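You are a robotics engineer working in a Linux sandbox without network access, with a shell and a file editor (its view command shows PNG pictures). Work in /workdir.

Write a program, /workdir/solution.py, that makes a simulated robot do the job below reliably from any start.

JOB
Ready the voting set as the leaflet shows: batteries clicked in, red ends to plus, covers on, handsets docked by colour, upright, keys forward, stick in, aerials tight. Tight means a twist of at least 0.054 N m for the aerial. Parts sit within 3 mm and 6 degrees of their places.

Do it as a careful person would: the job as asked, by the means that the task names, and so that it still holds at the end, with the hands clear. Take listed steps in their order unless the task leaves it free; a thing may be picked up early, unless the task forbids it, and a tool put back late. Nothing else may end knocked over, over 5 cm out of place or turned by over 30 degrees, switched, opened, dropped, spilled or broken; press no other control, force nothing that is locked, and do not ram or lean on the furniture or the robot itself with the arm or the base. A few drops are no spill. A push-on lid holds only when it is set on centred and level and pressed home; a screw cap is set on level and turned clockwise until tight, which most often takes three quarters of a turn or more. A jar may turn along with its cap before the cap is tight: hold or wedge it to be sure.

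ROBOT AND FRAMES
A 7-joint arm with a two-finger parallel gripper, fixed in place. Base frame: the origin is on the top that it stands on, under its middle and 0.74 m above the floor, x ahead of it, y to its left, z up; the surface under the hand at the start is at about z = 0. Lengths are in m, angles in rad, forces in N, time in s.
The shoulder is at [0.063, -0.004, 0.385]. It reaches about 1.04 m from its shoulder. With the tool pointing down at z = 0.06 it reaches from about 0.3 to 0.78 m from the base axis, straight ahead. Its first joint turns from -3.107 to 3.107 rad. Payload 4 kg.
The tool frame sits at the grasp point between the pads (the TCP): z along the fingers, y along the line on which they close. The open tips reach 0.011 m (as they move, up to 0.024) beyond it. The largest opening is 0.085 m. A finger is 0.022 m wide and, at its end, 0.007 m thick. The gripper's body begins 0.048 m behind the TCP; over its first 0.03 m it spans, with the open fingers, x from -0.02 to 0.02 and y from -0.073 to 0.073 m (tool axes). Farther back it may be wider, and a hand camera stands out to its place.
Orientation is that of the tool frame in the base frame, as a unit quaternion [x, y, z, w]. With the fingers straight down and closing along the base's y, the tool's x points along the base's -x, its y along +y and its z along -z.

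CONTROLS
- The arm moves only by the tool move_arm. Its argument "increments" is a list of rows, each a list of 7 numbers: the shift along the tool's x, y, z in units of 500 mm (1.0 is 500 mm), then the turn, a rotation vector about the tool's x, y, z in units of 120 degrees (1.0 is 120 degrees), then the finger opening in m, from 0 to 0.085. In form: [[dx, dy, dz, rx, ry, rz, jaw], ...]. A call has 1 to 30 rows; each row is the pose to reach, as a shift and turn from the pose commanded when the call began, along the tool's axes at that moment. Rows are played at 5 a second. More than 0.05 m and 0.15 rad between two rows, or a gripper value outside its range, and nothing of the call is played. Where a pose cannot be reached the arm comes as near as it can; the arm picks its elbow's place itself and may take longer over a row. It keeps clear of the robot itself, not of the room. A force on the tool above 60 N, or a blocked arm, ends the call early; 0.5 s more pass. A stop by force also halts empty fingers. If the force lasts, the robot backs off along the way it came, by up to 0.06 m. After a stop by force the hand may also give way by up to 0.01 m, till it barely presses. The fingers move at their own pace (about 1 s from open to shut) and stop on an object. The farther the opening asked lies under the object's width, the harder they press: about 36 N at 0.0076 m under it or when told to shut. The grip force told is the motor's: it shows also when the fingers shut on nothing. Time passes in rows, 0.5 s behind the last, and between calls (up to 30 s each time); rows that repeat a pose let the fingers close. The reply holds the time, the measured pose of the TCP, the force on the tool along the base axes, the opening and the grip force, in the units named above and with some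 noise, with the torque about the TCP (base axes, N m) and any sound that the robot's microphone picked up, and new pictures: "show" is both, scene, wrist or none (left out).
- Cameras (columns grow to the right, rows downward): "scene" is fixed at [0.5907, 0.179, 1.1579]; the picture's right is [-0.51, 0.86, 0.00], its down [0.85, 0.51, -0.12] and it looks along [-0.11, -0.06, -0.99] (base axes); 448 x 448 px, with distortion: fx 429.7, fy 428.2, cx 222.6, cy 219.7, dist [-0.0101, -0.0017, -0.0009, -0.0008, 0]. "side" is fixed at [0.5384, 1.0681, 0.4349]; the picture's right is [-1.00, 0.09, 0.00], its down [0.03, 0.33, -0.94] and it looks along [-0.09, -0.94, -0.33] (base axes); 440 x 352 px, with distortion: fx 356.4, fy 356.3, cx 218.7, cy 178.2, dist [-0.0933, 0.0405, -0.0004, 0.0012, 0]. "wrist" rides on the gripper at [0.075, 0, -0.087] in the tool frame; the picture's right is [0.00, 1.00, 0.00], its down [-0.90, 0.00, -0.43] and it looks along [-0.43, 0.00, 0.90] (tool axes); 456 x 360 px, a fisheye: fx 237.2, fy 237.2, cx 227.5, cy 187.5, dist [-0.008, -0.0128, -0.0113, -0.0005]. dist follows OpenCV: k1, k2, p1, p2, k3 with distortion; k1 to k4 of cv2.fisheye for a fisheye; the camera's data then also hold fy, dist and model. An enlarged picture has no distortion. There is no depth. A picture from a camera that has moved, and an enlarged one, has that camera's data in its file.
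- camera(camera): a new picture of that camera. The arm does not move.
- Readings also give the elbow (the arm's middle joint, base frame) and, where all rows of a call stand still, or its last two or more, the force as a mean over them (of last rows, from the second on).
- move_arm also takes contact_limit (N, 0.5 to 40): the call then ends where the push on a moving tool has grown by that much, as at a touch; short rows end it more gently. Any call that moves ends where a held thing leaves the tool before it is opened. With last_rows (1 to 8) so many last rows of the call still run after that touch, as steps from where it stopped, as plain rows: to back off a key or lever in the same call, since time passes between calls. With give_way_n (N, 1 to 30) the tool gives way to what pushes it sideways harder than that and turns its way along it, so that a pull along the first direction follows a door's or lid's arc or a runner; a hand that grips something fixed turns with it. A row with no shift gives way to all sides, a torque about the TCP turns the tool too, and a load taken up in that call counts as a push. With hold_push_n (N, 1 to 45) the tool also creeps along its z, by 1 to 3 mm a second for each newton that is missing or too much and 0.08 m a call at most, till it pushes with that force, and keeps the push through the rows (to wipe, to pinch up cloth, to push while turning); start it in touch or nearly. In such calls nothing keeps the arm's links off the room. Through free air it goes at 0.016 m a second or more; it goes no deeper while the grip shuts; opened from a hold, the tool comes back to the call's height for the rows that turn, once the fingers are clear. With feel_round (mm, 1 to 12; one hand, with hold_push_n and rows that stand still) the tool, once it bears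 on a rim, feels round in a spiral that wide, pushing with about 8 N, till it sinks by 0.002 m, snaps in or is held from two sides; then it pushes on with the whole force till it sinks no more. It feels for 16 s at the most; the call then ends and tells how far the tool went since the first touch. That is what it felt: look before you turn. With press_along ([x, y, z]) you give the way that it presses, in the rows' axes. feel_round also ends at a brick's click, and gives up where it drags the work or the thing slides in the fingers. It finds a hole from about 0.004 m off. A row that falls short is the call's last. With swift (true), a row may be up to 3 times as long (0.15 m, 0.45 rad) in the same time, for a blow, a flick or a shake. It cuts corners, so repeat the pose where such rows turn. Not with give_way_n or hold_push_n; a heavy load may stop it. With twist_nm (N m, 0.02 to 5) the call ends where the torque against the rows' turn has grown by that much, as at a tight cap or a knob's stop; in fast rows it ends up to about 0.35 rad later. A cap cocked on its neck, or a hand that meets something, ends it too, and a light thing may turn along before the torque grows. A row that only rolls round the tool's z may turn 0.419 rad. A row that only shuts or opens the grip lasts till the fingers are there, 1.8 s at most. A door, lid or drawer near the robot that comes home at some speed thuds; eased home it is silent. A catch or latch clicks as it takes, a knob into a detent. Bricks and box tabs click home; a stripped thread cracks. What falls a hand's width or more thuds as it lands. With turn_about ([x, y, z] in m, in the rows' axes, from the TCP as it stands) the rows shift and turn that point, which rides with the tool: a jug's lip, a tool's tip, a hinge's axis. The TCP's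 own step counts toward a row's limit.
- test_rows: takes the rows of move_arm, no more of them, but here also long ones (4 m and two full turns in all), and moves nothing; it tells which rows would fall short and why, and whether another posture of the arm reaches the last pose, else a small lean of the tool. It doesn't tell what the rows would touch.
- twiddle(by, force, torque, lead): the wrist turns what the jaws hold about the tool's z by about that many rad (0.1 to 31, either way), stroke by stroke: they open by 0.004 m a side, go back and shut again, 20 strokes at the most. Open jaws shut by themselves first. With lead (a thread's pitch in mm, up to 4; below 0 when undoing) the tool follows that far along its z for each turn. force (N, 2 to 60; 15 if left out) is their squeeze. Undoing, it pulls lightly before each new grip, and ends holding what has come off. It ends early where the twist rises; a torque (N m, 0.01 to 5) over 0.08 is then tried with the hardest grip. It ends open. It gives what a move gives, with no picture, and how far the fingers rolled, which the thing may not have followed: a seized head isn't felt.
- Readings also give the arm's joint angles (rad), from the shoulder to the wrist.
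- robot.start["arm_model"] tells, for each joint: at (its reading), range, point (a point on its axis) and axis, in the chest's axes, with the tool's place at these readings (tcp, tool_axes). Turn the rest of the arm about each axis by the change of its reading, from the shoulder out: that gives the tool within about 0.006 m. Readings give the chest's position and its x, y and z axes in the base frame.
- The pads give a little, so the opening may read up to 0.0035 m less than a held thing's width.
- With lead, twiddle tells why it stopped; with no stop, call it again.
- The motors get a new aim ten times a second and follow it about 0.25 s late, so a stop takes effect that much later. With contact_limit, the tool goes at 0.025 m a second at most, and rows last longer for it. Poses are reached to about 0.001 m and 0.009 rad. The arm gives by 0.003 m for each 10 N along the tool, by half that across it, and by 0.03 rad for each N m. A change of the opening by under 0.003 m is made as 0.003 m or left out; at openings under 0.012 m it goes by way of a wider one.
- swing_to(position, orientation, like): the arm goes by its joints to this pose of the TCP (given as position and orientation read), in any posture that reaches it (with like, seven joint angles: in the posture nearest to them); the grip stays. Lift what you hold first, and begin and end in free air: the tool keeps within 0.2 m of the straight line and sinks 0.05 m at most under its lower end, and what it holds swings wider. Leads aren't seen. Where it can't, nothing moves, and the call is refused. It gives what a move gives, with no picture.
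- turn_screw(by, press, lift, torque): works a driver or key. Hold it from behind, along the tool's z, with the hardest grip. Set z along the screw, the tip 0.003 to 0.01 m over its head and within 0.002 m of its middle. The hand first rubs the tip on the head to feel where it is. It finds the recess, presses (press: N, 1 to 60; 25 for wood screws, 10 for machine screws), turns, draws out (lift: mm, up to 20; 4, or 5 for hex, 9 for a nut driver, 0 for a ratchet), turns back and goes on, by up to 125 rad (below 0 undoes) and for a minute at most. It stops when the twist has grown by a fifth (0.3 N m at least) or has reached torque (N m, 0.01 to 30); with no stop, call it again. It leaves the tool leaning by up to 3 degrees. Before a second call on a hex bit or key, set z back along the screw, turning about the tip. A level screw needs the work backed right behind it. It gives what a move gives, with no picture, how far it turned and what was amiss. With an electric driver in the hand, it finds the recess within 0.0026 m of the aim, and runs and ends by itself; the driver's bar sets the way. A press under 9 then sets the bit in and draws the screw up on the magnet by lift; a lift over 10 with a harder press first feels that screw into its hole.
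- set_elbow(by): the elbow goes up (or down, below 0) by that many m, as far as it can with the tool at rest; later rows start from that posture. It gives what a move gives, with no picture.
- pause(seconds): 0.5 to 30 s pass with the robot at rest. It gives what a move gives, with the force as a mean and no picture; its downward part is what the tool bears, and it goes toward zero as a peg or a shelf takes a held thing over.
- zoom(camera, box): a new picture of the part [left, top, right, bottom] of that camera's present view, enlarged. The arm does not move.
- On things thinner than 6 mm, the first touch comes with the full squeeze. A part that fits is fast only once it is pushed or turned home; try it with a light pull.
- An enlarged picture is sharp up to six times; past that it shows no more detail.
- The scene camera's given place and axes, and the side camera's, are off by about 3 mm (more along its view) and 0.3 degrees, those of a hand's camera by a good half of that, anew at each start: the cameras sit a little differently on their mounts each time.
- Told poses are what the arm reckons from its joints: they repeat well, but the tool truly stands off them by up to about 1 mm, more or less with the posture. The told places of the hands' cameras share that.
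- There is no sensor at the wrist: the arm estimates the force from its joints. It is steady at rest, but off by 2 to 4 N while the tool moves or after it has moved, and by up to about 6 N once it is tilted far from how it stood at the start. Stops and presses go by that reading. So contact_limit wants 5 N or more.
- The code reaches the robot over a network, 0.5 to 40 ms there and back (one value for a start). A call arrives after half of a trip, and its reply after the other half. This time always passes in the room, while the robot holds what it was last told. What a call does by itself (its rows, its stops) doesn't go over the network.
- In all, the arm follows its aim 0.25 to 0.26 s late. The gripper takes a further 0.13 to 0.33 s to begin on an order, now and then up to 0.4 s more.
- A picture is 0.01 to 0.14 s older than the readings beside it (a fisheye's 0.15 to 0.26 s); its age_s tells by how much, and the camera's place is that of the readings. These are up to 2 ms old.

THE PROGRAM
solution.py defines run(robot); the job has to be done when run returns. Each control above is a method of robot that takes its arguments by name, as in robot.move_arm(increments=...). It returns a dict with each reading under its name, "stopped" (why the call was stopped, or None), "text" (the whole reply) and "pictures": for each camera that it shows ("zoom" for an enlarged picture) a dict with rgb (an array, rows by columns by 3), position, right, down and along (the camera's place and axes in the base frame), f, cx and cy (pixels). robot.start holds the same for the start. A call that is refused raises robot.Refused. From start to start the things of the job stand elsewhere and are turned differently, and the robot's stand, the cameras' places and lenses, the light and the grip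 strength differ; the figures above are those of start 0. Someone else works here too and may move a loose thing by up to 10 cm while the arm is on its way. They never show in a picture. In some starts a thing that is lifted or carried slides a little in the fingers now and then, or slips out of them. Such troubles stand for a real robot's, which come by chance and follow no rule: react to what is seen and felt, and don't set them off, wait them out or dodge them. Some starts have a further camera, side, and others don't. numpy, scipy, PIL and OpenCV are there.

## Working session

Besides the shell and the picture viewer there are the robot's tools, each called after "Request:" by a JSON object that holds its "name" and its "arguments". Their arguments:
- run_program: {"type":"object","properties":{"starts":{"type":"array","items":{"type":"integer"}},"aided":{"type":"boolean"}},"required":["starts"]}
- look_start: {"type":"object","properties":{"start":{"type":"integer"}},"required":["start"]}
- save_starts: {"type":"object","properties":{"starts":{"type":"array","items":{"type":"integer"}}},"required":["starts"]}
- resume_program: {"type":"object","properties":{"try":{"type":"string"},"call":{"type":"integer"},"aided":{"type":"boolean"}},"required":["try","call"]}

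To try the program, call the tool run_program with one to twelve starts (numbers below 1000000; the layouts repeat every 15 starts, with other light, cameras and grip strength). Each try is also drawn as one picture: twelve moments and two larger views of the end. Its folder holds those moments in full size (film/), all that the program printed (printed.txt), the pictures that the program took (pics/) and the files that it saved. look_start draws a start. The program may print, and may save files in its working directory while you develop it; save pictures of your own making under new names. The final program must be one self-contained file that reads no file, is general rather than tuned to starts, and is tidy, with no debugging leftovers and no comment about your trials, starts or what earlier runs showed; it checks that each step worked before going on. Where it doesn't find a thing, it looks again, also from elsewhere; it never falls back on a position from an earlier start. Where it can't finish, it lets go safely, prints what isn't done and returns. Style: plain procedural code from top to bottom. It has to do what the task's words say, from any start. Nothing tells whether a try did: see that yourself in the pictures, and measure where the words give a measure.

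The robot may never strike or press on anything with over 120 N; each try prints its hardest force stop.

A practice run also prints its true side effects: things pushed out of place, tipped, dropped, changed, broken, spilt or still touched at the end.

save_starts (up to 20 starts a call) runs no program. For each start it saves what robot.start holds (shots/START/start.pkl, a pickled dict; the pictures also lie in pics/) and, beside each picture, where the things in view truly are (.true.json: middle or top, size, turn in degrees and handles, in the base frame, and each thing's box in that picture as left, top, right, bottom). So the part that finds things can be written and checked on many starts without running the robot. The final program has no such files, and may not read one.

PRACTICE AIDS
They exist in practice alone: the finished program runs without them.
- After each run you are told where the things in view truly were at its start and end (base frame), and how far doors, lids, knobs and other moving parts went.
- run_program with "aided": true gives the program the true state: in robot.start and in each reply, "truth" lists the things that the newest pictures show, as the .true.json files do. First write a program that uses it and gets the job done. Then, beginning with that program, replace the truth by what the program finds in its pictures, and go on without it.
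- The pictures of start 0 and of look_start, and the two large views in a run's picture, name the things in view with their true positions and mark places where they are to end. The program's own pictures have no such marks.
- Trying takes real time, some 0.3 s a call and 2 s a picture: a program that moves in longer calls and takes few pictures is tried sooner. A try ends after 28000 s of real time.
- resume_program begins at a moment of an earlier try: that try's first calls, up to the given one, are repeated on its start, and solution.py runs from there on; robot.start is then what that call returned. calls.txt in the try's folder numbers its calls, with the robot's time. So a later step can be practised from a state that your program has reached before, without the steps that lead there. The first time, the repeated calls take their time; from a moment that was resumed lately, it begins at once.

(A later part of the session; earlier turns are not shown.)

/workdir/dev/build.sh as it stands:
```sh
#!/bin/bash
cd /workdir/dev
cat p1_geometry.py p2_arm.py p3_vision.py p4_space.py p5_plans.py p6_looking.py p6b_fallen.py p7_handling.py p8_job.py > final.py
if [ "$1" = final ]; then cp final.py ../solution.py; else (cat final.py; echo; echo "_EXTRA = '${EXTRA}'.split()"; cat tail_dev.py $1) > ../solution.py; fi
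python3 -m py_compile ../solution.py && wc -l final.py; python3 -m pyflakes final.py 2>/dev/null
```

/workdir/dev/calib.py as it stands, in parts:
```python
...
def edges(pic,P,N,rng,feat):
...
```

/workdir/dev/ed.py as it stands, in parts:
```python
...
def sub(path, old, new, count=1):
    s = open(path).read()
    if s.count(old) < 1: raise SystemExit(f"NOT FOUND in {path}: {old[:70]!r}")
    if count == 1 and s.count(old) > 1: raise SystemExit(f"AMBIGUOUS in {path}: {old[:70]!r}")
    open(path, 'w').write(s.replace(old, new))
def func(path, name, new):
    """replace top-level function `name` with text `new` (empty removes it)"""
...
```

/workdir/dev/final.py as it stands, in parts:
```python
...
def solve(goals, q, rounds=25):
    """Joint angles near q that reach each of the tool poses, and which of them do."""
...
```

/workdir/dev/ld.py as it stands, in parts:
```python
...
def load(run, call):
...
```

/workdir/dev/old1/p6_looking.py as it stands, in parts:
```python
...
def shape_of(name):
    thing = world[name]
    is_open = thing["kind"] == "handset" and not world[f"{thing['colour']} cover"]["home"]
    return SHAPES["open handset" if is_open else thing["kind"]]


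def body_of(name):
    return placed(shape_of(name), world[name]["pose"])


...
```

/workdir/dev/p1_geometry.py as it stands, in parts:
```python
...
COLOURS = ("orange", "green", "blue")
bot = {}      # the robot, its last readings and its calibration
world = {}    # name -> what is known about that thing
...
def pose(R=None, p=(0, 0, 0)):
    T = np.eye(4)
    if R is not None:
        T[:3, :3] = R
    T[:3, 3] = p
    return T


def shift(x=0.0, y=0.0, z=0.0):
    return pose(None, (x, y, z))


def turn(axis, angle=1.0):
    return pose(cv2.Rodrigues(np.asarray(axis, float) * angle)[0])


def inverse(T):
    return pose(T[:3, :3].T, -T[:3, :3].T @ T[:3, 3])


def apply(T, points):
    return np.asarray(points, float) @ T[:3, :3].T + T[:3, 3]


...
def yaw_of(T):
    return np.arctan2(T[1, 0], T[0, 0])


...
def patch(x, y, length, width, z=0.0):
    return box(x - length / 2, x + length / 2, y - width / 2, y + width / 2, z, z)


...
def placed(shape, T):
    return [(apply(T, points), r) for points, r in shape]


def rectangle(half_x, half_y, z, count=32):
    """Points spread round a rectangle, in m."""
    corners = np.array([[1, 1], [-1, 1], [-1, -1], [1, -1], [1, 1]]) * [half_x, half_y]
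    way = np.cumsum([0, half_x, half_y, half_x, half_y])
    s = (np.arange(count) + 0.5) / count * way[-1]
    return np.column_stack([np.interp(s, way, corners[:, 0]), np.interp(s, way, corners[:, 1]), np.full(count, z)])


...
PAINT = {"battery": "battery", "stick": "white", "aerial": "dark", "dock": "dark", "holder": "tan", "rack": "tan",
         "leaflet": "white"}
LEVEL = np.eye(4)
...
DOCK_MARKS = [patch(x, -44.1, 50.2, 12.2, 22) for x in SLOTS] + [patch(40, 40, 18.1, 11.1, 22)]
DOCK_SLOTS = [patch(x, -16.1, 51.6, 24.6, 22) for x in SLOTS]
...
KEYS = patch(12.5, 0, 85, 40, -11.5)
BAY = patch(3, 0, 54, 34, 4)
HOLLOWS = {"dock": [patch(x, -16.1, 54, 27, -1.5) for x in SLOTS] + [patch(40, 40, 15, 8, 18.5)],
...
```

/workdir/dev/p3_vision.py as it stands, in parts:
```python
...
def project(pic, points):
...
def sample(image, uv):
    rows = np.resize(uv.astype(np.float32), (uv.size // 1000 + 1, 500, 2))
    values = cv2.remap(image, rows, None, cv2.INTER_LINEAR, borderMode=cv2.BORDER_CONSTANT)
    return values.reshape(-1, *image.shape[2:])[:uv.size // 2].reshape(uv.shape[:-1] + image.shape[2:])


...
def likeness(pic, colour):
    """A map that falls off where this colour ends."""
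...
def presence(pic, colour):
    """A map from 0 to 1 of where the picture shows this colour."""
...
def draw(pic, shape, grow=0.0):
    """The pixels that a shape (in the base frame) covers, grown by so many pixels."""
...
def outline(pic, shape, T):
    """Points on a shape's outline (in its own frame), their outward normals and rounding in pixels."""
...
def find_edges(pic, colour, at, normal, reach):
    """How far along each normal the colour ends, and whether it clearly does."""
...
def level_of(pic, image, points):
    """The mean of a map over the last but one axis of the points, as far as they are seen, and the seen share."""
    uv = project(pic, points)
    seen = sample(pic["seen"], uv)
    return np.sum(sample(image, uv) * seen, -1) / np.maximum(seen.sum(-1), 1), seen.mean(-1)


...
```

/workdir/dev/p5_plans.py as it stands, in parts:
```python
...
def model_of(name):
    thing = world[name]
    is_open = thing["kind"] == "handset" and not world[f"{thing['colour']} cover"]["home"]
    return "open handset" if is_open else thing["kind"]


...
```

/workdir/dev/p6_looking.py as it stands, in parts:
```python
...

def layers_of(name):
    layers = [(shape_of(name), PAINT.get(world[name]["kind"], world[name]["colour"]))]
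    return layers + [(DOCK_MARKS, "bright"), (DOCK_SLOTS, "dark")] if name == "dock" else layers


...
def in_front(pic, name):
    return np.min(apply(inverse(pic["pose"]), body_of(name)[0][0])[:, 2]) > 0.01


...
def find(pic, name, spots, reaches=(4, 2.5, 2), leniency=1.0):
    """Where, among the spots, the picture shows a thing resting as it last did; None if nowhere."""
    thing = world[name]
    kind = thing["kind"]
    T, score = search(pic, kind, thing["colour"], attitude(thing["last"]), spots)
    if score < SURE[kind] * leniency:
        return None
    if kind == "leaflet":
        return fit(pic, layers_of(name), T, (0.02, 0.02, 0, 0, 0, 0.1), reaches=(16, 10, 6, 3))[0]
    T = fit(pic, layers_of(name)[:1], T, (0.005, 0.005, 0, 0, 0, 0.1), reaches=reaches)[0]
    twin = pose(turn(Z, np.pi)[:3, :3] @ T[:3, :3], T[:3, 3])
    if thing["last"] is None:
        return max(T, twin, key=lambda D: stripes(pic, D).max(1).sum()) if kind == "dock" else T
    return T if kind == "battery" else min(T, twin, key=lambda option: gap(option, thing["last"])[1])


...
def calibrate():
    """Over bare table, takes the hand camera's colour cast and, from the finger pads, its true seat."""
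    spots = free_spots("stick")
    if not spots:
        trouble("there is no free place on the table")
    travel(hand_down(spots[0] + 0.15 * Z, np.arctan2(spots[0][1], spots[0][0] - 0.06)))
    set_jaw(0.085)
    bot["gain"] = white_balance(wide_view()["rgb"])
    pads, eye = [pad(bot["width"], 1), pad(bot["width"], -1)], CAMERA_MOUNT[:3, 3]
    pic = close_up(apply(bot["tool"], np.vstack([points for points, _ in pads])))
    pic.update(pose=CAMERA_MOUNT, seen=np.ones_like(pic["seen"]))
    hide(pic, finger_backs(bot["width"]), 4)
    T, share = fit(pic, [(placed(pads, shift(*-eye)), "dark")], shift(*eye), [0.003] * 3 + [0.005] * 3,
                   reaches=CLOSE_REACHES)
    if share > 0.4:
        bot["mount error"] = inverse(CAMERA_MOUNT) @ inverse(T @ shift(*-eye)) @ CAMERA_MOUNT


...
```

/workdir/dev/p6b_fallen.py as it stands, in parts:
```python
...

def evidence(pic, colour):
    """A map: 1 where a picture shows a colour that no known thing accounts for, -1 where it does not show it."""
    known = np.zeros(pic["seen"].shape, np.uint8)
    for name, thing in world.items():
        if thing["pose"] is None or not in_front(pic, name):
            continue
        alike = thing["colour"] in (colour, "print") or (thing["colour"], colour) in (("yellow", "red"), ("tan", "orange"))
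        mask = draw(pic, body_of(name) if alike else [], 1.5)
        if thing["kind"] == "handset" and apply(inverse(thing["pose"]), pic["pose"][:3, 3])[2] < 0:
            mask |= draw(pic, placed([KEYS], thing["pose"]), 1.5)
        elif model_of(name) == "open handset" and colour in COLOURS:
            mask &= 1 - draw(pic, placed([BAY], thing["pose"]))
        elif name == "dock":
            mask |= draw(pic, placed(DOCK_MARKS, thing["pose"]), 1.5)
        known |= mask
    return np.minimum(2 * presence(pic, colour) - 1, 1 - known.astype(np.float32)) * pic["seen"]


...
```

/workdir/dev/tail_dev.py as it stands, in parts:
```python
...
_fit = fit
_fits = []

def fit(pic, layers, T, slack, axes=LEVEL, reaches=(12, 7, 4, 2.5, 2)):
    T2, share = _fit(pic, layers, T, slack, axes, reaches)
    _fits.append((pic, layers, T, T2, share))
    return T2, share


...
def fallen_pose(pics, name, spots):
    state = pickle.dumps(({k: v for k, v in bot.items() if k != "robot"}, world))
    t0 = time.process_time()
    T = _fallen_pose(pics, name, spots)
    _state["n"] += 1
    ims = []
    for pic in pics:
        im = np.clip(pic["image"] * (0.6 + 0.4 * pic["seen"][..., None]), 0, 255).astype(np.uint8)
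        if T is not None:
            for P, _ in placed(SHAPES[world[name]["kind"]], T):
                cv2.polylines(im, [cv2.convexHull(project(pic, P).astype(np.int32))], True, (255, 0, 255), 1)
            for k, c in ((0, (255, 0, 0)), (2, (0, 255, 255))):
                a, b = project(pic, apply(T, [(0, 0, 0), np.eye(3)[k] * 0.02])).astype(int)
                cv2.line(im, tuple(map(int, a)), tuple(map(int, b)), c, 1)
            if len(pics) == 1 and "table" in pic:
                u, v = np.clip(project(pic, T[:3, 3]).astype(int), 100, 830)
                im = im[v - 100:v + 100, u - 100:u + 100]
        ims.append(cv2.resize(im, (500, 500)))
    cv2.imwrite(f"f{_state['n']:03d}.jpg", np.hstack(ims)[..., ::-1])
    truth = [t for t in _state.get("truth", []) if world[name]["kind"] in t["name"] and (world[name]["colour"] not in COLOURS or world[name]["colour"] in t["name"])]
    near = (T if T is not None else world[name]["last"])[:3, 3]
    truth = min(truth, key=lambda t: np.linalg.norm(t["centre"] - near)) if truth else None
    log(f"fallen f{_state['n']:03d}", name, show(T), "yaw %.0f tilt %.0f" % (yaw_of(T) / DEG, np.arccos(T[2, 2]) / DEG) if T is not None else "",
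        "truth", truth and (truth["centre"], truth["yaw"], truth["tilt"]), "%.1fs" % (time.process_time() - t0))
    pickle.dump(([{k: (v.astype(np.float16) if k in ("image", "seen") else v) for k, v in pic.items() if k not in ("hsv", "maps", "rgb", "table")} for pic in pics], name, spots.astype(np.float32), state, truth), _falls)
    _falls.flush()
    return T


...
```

```bash
cd /workdir/dev; grep -n "fit(" p*.py | grep -v "def \|fit_" ; cat > e4.py <<'EOF'
from ed import *
func('p3_vision.py', 'fit', '''
def fit(layers, T, slack, axes=LEVEL, reaches=(12, 7, 4, 2.5, 2)):
    """Moves a model until its outline lies on the edges in one or more pictures.

    layers lists (picture, shape, colour); slack tells how far the pose may stray along and about
    the given axes. Returns the pose and the share of the visible outline that lies on edges.
    """
    axes, slack = axes[:3, :3], np.maximum(slack, 1e-7)
    total, share = np.zeros(6), 0.0
    for reach in reaches:
        found, count = [], 0
        for pic, shape, colour in layers:
            spots, normal, bulge = outline(pic, shape, T)
            if len(spots):
                at = project(pic, apply(T, spots)) + normal * bulge[:, None]
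                visible = sample(pic["seen"][5:-5, 5:-5], at - 5) > 0.9
                offset, clear = find_edges(pic, colour, at, normal, reach)
                goal, k = np.sum(at * normal, 1) + offset - bulge, visible & clear
                found.append((pic, spots[k], normal[k], goal[k]))
                count += visible.sum()
        if sum(len(goal) for *_, goal in found) < 12:
            return T, 0.0
        for scale in (reach / 2, reach / 3, reach / 4, reach / 4):
            rows = []
            for pic, spots, normal, goal in found:
                points = apply(T, spots)
                along = np.sum(project(pic, points + 1e-5 * np.eye(4, 3)[:, None]) * normal, 2)
                slope = (along[:3] - along[3]).T / 1e-5
                rows.append(np.column_stack([slope @ axes, np.cross(points - T[:3, 3], slope) @ axes, goal - along[3]]))
            J, miss = np.vstack(rows)[:, :6] * slack, np.vstack(rows)[:, 6]
            w = 0.5 / (1 + (miss / scale) ** 2) ** 2
            step = np.linalg.solve(J.T @ (J * w[:, None]) + np.eye(6), J.T @ (w * miss) - total / slack) * slack
            total += step
            T = pose(turn(axes @ step[3:])[:3, :3] @ T[:3, :3], T[:3, 3] + axes @ step[:3])
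        share = np.sum(np.abs(miss) < 1.2) / max(count, 30)
    return T, share
''')
func('p6_looking.py', 'layers_of', '''
def layers_of(pic, name):
    layers = [(pic, shape_of(name), PAINT.get(world[name]["kind"], world[name]["colour"]))]
    return layers + [(pic, DOCK_MARKS, "bright"), (pic, DOCK_SLOTS, "dark")] if name == "dock" else layers
''')
sub('p6_looking.py', 'fit(pic, layers_of(name)', 'fit(layers_of(pic, name)', 0)
sub('p6_looking.py', 'fit(pic, [(placed(pads, shift(*-eye)), "dark")]', 'fit([(pic, placed(pads, shift(*-eye)), "dark")]')
sub('tail_dev.py', '''def fit(pic, layers, T, slack, axes=LEVEL, reaches=(12, 7, 4, 2.5, 2)):
    T2, share = _fit(pic, layers, T, slack, axes, reaches)
    _fits.append((pic, layers, T, T2, share))''', '''def fit(layers, T, slack, axes=LEVEL, reaches=(12, 7, 4, 2.5, 2)):
    T2, share = _fit(layers, T, slack, axes, reaches)
    _fits.append((layers[0][0], [l[1:] for l in layers], T, T2, share))
    del _fits[:-60]''')
sub('tail_dev.py', 'np.arccos(T[2, 2])', 'np.arccos(np.clip(T[2, 2], -1, 1))')
sub('p1_geometry.py', 'BAY = patch(3, 0, 54, 34, 4)', 'CELLS = [patch(3, y, 48, 12, 4) for y in (-9, 9)]')
func('p6b_fallen.py', 'evidence', '''
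def look_alikes(pic, colour):
    """A map of where known things may show this colour."""
    known = np.zeros(pic["seen"].shape, np.uint8)
    for name, thing in world.items():
        if thing["pose"] is None or not in_front(pic, name):
            continue
        alike = thing["colour"] in (colour, "print") or (thing["colour"], colour) in (("yellow", "red"), ("tan", "orange"))
        mask = draw(pic, body_of(name) if alike else [], 2)
        if thing["kind"] == "handset" and apply(inverse(thing["pose"]), pic["pose"][:3, 3])[2] < 0:
            mask |= draw(pic, placed([KEYS], thing["pose"]), 2)
        elif model_of(name) == "open handset" and colour in COLOURS:
            mask &= 1 - draw(pic, placed(CELLS, thing["pose"]))
        elif name == "dock":
            mask |= draw(pic, placed(DOCK_MARKS, thing["pose"]), 2)
        known |= mask
    return known.astype(np.float32)


def evidence(pic, colour):
    """A map: 1 where a picture shows a colour that no known thing accounts for, -1 where it does not show it."""
    return np.minimum(2 * presence(pic, colour) - 1, 1 - look_alikes(pic, colour)) * pic["seen"]
''')
EOF
python3 e4.py; ./build.sh; cat >> ld.py <<'EOF'

def falls(run):
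    f = open(glob.glob(f'/workdir/runs/{run}*')[0] + '/falls.pkl', 'rb')
    while True:
        try: pics, name, spots, state, truth = pickle.load(f)
        except Exception: return
        for pic in pics:
            pic['image'] = pic['image'].astype(np.float32); pic['seen'] = pic['seen'].astype(np.float32)
            pic['hsv'] = cv2.cvtColor(pic['image'] + 3, cv2.COLOR_RGB2HSV); pic['maps'] = {}
        b, w = pickle.loads(state)
        F.bot.clear(); F.bot.update(b); F.world.clear(); F.world.update(w)
        yield pics, name, spots.astype(float), truth
def err(name, T, truth):
    if T is None: return 'None'
    k = F.world[name]['kind']
    dy = (F.yaw_of(T) / F.DEG - truth['yaw'] + 90) % 180 - 90
    tilt = np.arccos(np.clip(T[2, 2], -1, 1)) / F.DEG if k != 'battery' else np.arcsin(abs(T[2, 0])) / F.DEG
    return '(%5.1f %5.1f %5.1f y%4.0f t%4.0f)' % (*(T[:3, 3] - truth['centre']) * 1000, dy, tilt)
EOF
cat > t.py <<'EOF'
from ld import *
for run in ('027_start8','027_start9','027_start6'):
    n=0
    for pics,name,spots,truth in falls(run):
        if len(pics)<2 or truth['centre'][2]<0: continue
        if name=='orange handset' and run!='027_start9': continue
        T=F.fallen_pose(pics,name,spots)
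        if T is None: print(name,'None'); continue
        ps=[dict(p,seen=p['seen']*(1-F.look_alikes(p,F.world[name]['colour']))) for p in pics]
        T2,sh=F.fit([l for p in ps for l in F.layers_of(p,name)],T,[0.003]*3+[0.1]*3,reaches=(14,10,7,5,4,3,2))
        ring=''
        if 'cover' in name:
            for p in pics:
                v=F.likeness(p,'bright')
                a=F.level_of(p,v,F.apply(T2,F.rectangle(0.028,0.020,0.0055*np.sign(T2[2,2]),40))[:,None])[0]
                c=F.level_of(p,v,F.apply(T2,F.rectangle(0.010,0.008,0.0055*np.sign(T2[2,2]),40)))[0]
                ring+=' ring %.3f %.3f'%(np.mean(a)-c,np.std(a))
        print(run[-1],name[:14].ljust(14),'t%3d'%truth['tilt'],err(name,T,truth),err(name,T2,truth),'%.2f'%sh,ring)
EOF
python3 t.py
```

```text
p6_looking.py:127:        return fit(pic, layers_of(name), T, (0.02, 0.02, 0, 0, 0, 0.1), reaches=(16, 10, 6, 3))[0]
p6_looking.py:128:    T = fit(pic, layers_of(name)[:1], T, (0.005, 0.005, 0, 0, 0, 0.1), reaches=reaches)[0]
p6_looking.py:250:        near, share = fit(pic, layers_of(name)[:1], T, (0.003, 0.003, 0, 0, 0, 0.03), reaches=WIDE_REACHES)
p6_looking.py:260:        if found is not None and (bare > 0.5 or fit(pic, layers_of(name)[:1], found, [0] * 6, reaches=(2,))[1] > share):
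p6_looking.py:287:        T, share = fit(pic, layers_of(name), start, slack, axes, reaches)
p6_looking.py:308:    T = best_fit(pic, name, starts, (0.004, 0.004, 0.0006, lean, lean, 0.05))
p6_looking.py:316:            T = fit(pic, layers_of(name), twin, (0.002, 0.002, 0.0003, 0, 0, 0.02))[0]
p6_looking.py:326:    T = best_fit(pic, name, starts, (0.004, 0.0003, 0.002, 0.004, 0.12, 0.004), tool)
p6_looking.py:345:    T, share = fit(pic, [(placed(pads, shift(*-eye)), "dark")], shift(*eye), [0.003] * 3 + [0.005] * 3,
p6b_fallen.py:160:                    T = best_fit(shade(pic, other), other, [near["pose"]], (0.003, 0.003, 0, 0, 0, 0.03))
2129 final.py
8 battery 5      t135 ( -1.1  -0.4  -0.4 y   0 t   0) ( -0.7  -0.1  -1.0 y   0 t   0) 0.60 
8 orange cover   t 19 ( -0.3   1.3   0.7 y  -2 t  16) ( -0.9   0.1  -1.0 y  -1 t  19) 0.94  ring 0.004 0.004 ring 0.005 0.004
8 orange cover   t 17 (  1.6   2.6   3.6 y  -2 t   9) ( -0.9  -0.7  -0.3 y  -0 t  17) 0.97  ring 0.002 0.003 ring 0.003 0.005
8 orange cover   t 18 (  1.4   4.0   3.6 y  -2 t   9) ( -0.4  -0.2  -0.3 y   0 t  18) 0.93  ring 0.002 0.003 ring 0.004 0.005
8 orange cover   t 17 (  1.1   0.1   1.3 y  -3 t  16) ( -0.2  -0.3  -0.6 y  -1 t  18) 0.89  ring 0.002 0.004 ring 0.004 0.005
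8 orange cover   t 20 (  1.2   4.8   3.5 y  -2 t   9) ( -0.6   0.0   0.2 y  -0 t  20) 0.97  ring 0.001 0.004 ring 0.002 0.005
8 battery 5      t 91 ( -0.1  -0.2   1.0 y  -1 t   0) ( -0.1  -0.6  -1.2 y  -1 t   5) 0.87 
8 orange cover   t  0 ( -1.2  -0.3  -0.2 y   1 t   4) ( -1.2   0.0  -1.5 y   0 t   0) 1.00  ring 0.007 0.006 ring 0.002 0.004
8 battery 5      t 98 ( -0.9  -0.9  -1.1 y  -0 t   0) ( -0.8  -0.6  -0.6 y  -0 t   0) 0.97 
9 battery 4      t127 ( -0.7   1.5  -0.1 y   2 t  15) ( -0.4   1.2  -0.3 y   1 t  12) 0.68 
9 orange cover   t  0 ( -0.2   1.4   0.0 y   1 t   2) ( -0.7   1.8  -0.8 y   1 t   0) 0.97  ring 0.003 0.009 ring 0.003 0.005
9 battery 4      t113 ( -0.6   1.3   1.9 y   1 t   3) ( -0.3   2.3   0.1 y   2 t   7) 0.84 
9 orange cover   t  0 (  0.4   1.2   0.5 y   1 t   4) (  0.3   0.8  -0.3 y   1 t   1) 1.00  ring 0.003 0.009 ring 0.007 0.006
9 battery 4      t114 ( -0.2   1.6   2.2 y  -4 t   5) ( -0.1   1.9   0.6 y  -1 t   2) 0.89 
9 orange cover   t180 (  0.9   0.4  -0.5 y   0 t   0) (  0.8   0.4  -0.5 y  -0 t   1) 0.98  ring -0.237 0.117 ring -0.242 0.064
9 orange handset t  0 ( -0.5   1.6  -1.0 y   1 t   0) ( -0.2   1.2  -1.3 y   0 t   1) 0.97 
9 orange handset t  0 ( -0.2   0.3  -2.0 y   0 t   0) (  0.1   1.4  -0.6 y   0 t   0) 0.96 
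6 battery 2      t 52 (  0.1   0.4   2.2 y   3 t  39) (  0.0  -0.8   0.3 y   0 t  32) 0.68 
6 battery 2      t 45 ( -1.2  -0.6   0.0 y  -0 t   0) ( -0.7  -0.5   0.3 y   0 t   0) 0.92 
6 orange cover   t  8 ( -0.2   1.3   1.3 y   0 t  12) ( -0.1   0.3   0.5 y   1 t  10) 0.91  ring 0.006 0.011 ring 0.005 0.005
6 battery 2      t 90 ( -0.4  -0.0   0.9 y   1 t   0) ( -0.1  -0.7   0.0 y   1 t   0) 0.91 
6 orange cover   t  0 ( -0.1  -0.4  -0.3 y   0 t   2) (  0.1  -0.2  -0.4 y   1 t   1) 1.00  ring 0.008 0.006 ring 0.003 0.004
6 battery 2      t135 ( -0.2  -0.5  -0.8 y   1 t   1) ( -0.2  -0.2  -0.3 y   0 t   0) 0.98 
6 blue handset   t  0 (  1.0   0.3  -2.0 y   2 t   0) ( -0.3   0.1  -1.2 y  -0 t   1) 0.89 
```

```bash
cd /workdir/dev; wc -l p*.py; cat build.sh; cat p1_geometry.py
```

```text
  195 p1_geometry.py
   79 p2_arm.py
  267 p3_vision.py
  236 p4_space.py
  208 p5_plans.py
  364 p6_looking.py
  183 p6b_fallen.py
  227 p7_handling.py
  370 p8_job.py
 2129 total
#!/bin/bash
cd /workdir/dev
cat p1_geometry.py p2_arm.py p3_vision.py p4_space.py p5_plans.py p6_looking.py p6b_fallen.py p7_handling.py p8_job.py > final.py
if [ "$1" = final ]; then cp final.py ../solution.py; else (cat final.py; echo; echo "_EXTRA = '${EXTRA}'.split()"; cat tail_dev.py $1) > ../solution.py; fi
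python3 -m py_compile ../solution.py && wc -l final.py; python3 -m pyflakes final.py 2>/dev/null
"""Readies the voting set: batteries, covers, handsets, receiver stick, aerials.

Poses are 4 x 4 matrices in the base frame; lengths are in m, angles in rad.
"""
import itertools

import cv2
import numpy as np
from scipy.spatial import ConvexHull
from scipy.spatial.transform import Rotation

MM = 0.001
DEG = np.pi / 180
X, Y, Z = np.eye(3)
COLOURS = ("orange", "green", "blue")

bot = {}      # the robot, its last readings and its calibration
world = {}    # name -> what is known about that thing


# ---------------------------------------------------------------- poses

def unit(v):
    return np.asarray(v, float) / (np.linalg.norm(v) + 1e-12)


def pose(R=None, p=(0, 0, 0)):
    T = np.eye(4)
    if R is not None:
        T[:3, :3] = R
    T[:3, 3] = p
    return T


def shift(x=0.0, y=0.0, z=0.0):
    return pose(None, (x, y, z))


def turn(axis, angle=1.0):
    return pose(cv2.Rodrigues(np.asarray(axis, float) * angle)[0])


def inverse(T):
    return pose(T[:3, :3].T, -T[:3, :3].T @ T[:3, 3])


def apply(T, points):
    return np.asarray(points, float) @ T[:3, :3].T + T[:3, 3]


def moved(T, v):
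    return shift(*v) @ T


def flat(x, y, z, yaw):
    return shift(x, y, z) @ turn(Z, yaw)


def yaw_of(T):
    return np.arctan2(T[1, 0], T[0, 0])


def rotvec(R):
    return Rotation.from_matrix(R[:3, :3]).as_rotvec()


def gap(A, B):
    """Distance and angle between two poses."""
    return np.linalg.norm(A[:3, 3] - B[:3, 3]), np.linalg.norm(rotvec(inverse(A) @ B))


def between(A, B, t):
    T = A @ turn(rotvec(inverse(A) @ B), t)
    T[:3, 3] = (1 - t) * A[:3, 3] + t * B[:3, 3]
    return T


def levelled(T):
    """The nearest pose in which a thing rests on one of its faces."""
    k = np.argmax(np.abs(T[2, :3]))
    axis = np.cross(T[:3, k] * np.sign(T[2, k]), Z)
    return pose(turn(unit(axis), np.arcsin(np.linalg.norm(axis)))[:3, :3] @ T[:3, :3], T[:3, 3])


def hand_down(p, yaw, pitch=0.0, roll=0.0):
    """Tool pose with the camera's side toward yaw; pitch swings the fingers toward that side."""
    return flat(*p, yaw) @ turn(X, np.pi) @ turn(Y, pitch) @ turn(X, roll)


# ---------------------------------------------------------------- shapes (given in mm)
# A shape is a list of convex parts, each a set of points and a radius of rounding.

def box(x0, x1, y0, y1, z0, z1, r=0.0):
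    corners = itertools.product((x0 + r, x1 - r), (y0 + r, y1 - r), (z0 + r, z1 - r))
    return np.array(list(corners), float) * MM, r * MM


def patch(x, y, length, width, z=0.0):
    return box(x - length / 2, x + length / 2, y - width / 2, y + width / 2, z, z)


def rod(axis, rings, r=0.0):
    """A round part along an axis, through rings of (place, diameter)."""
    a = np.linspace(0, 2 * np.pi, 24, endpoint=False)
    points = [np.roll([s, (d / 2 - r) * np.cos(t), (d / 2 - r) * np.sin(t)], axis) for s, d in rings for t in a]
    return np.array(points) * MM, r * MM


def tip_reach(width):
    """How far the finger tips stand beyond the TCP at this opening."""
    return np.sqrt(0.05715 ** 2 - (width / 2 - 0.006) ** 2) - 0.03298


def pad(width, side):
    tip, y = tip_reach(width) / MM, width / 2 / MM
    rim = [(s * (11 - 3.6 + 3.6 * np.cos(a)), tip - 3.6 + 3.6 * np.sin(a))
           for s in (1, -1) for a in np.linspace(0, np.pi / 2, 5)]
    rim += [(11, tip - 36), (-11, tip - 36)]
    return np.array([(x, side * d, z) for x, z in rim for d in (y, y + 6.6)]) * MM, 0.0


def finger_backs(width):
    """What stands behind the pads: finger bones, links and the gripper's body."""
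    tip, y = tip_reach(width) / MM, width / 2 / MM
    parts = [box(-20, 20, -40, 40, -90, -47)]
    for side in (1, -1):
        knuckle = box(-15, 15, side * (y + 1), side * (y + 22), tip - 50, tip - 37)[0]
        root = box(-20, 20, side * 6, side * 62, -78, -70)[0]
        parts += [box(-8, 8, side * (y + 6), side * (y + 13.5), tip - 40, tip - 4),
                  (np.vstack([knuckle, root]), 0.0)]
    return parts


def fingers(width):
    return [pad(width, 1), pad(width, -1)] + finger_backs(width)


def placed(shape, T):
    return [(apply(T, points), r) for points, r in shape]


def rectangle(half_x, half_y, z, count=32):
    """Points spread round a rectangle, in m."""
    corners = np.array([[1, 1], [-1, 1], [-1, -1], [1, -1], [1, 1]]) * [half_x, half_y]
    way = np.cumsum([0, half_x, half_y, half_x, half_y])
    s = (np.arange(count) + 0.5) / count * way[-1]
    return np.column_stack([np.interp(s, way, corners[:, 0]), np.interp(s, way, corners[:, 1]), np.full(count, z)])


def grid(xs, ys, zs):
    return np.array(list(itertools.product(xs, ys, zs)), float)


# ---------------------------------------------------------------- the things
# Each frame lies in the middle of its thing; the leaflet's lies in its lower edge.
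# battery: x to the red end.  handset: x to the top, z to the back.  cover: z to the outside.
# stick and aerial: z away from the plug or nut.  dock and leaflet: y to the back.

HALF = {kind: np.array(size) * MM / 2 for kind, size in {
    "battery": (50, 14.2, 14.2), "cover": (66, 50, 11), "handset": (124, 50, 23), "stick": (19, 9.5, 46),
    "aerial": (14, 14, 91), "dock": (270, 120, 44), "holder": (140, 40, 22), "rack": (186, 62, 10),
    "leaflet": (420, 314, 0)}.items()}
SHAPES = {
    "battery": [rod(0, [(-24.2, 14.2), (23.2, 14.2)], 0.5)],
    "cover": [box(-33, 33, -25, 25, -5.5, 5.2, 0.6)],
    "handset": [box(-62, 62, -25, 25, -11.5, 11.5, 1.8)],
    "open handset": [box(-62, -30.4, -25, 25, -11.5, 11.5, 1.8), box(36.4, 62, -25, 25, -11.5, 11.5, 1.8),
                     box(-62, 62, -25, 25, -11.5, 1.2, 1.8), box(-27, 33, -21.5, 21.5, 0, 4)],
    "stick": [box(-9.45, 9.45, -4.75, 4.75, -11.7, 23, 1.0)],
    "aerial": [rod(2, [(-45.5, 12.9), (-0.7, 14), (42.5, 7.9), (45.5, 4.1)])],
    "dock": [box(-134.8, 134.8, -59.9, 59.9, -22, 22)],
    "holder": [box(-70, 70, -20, 20, -11, 11)],
    "rack": [box(-93, 93, -31, 31, -5, 5)],
    "leaflet": [(np.array([[x, y, z] for x in (-210, 210) for y, z in ((0, 4), (157, 270))]) * MM, 0.0)]}
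PAINT = {"battery": "battery", "stick": "white", "aerial": "dark", "dock": "dark", "holder": "tan", "rack": "tan",
         "leaflet": "white"}

LEVEL = np.eye(4)
UPRIGHT = turn(Y, -90 * DEG)
FACES = [LEVEL, turn(X, np.pi)] + [turn(axis, a * DEG) for axis in (X, Y) for a in (90, -90)]
RESTS = {"handset": [LEVEL, UPRIGHT] + FACES[1:4], "cover": [LEVEL] + FACES[2:4], "battery": [LEVEL],
         "stick": [LEVEL] + FACES[2:4], "aerial": [LEVEL] + FACES[4:]}

SHEET = shift(0, 0.0785, 0.137) @ turn(X, 59.5 * DEG)
SLOTS = (-80, 0, 80)
DOCK_MARKS = [patch(x, -44.1, 50.2, 12.2, 22) for x in SLOTS] + [patch(40, 40, 18.1, 11.1, 22)]
DOCK_SLOTS = [patch(x, -16.1, 51.6, 24.6, 22) for x in SLOTS]
STUDS = np.array([(-117, 42, 22), (117, 42, 22)]) * MM
PLUG = box(-6, 6, -2.3, 2.3, -23, -11.7)
KEYS = patch(12.5, 0, 85, 40, -11.5)
CELLS = [patch(3, y, 48, 12, 4) for y in (-9, 9)]
HOLLOWS = {"dock": [patch(x, -16.1, 54, 27, -1.5) for x in SLOTS] + [patch(40, 40, 15, 8, 18.5)],
           "rack": [patch(x, 0, 17, 54, 0) for x in range(-75, 76, 30)],
           "holder": [patch(x, 0, 17, 17, -7) for x in (-50, 50)] + [patch(0, 0, 22, 12, 1)],
           "open handset": [patch(3, 0, 56, 35, -3.4)]}
```

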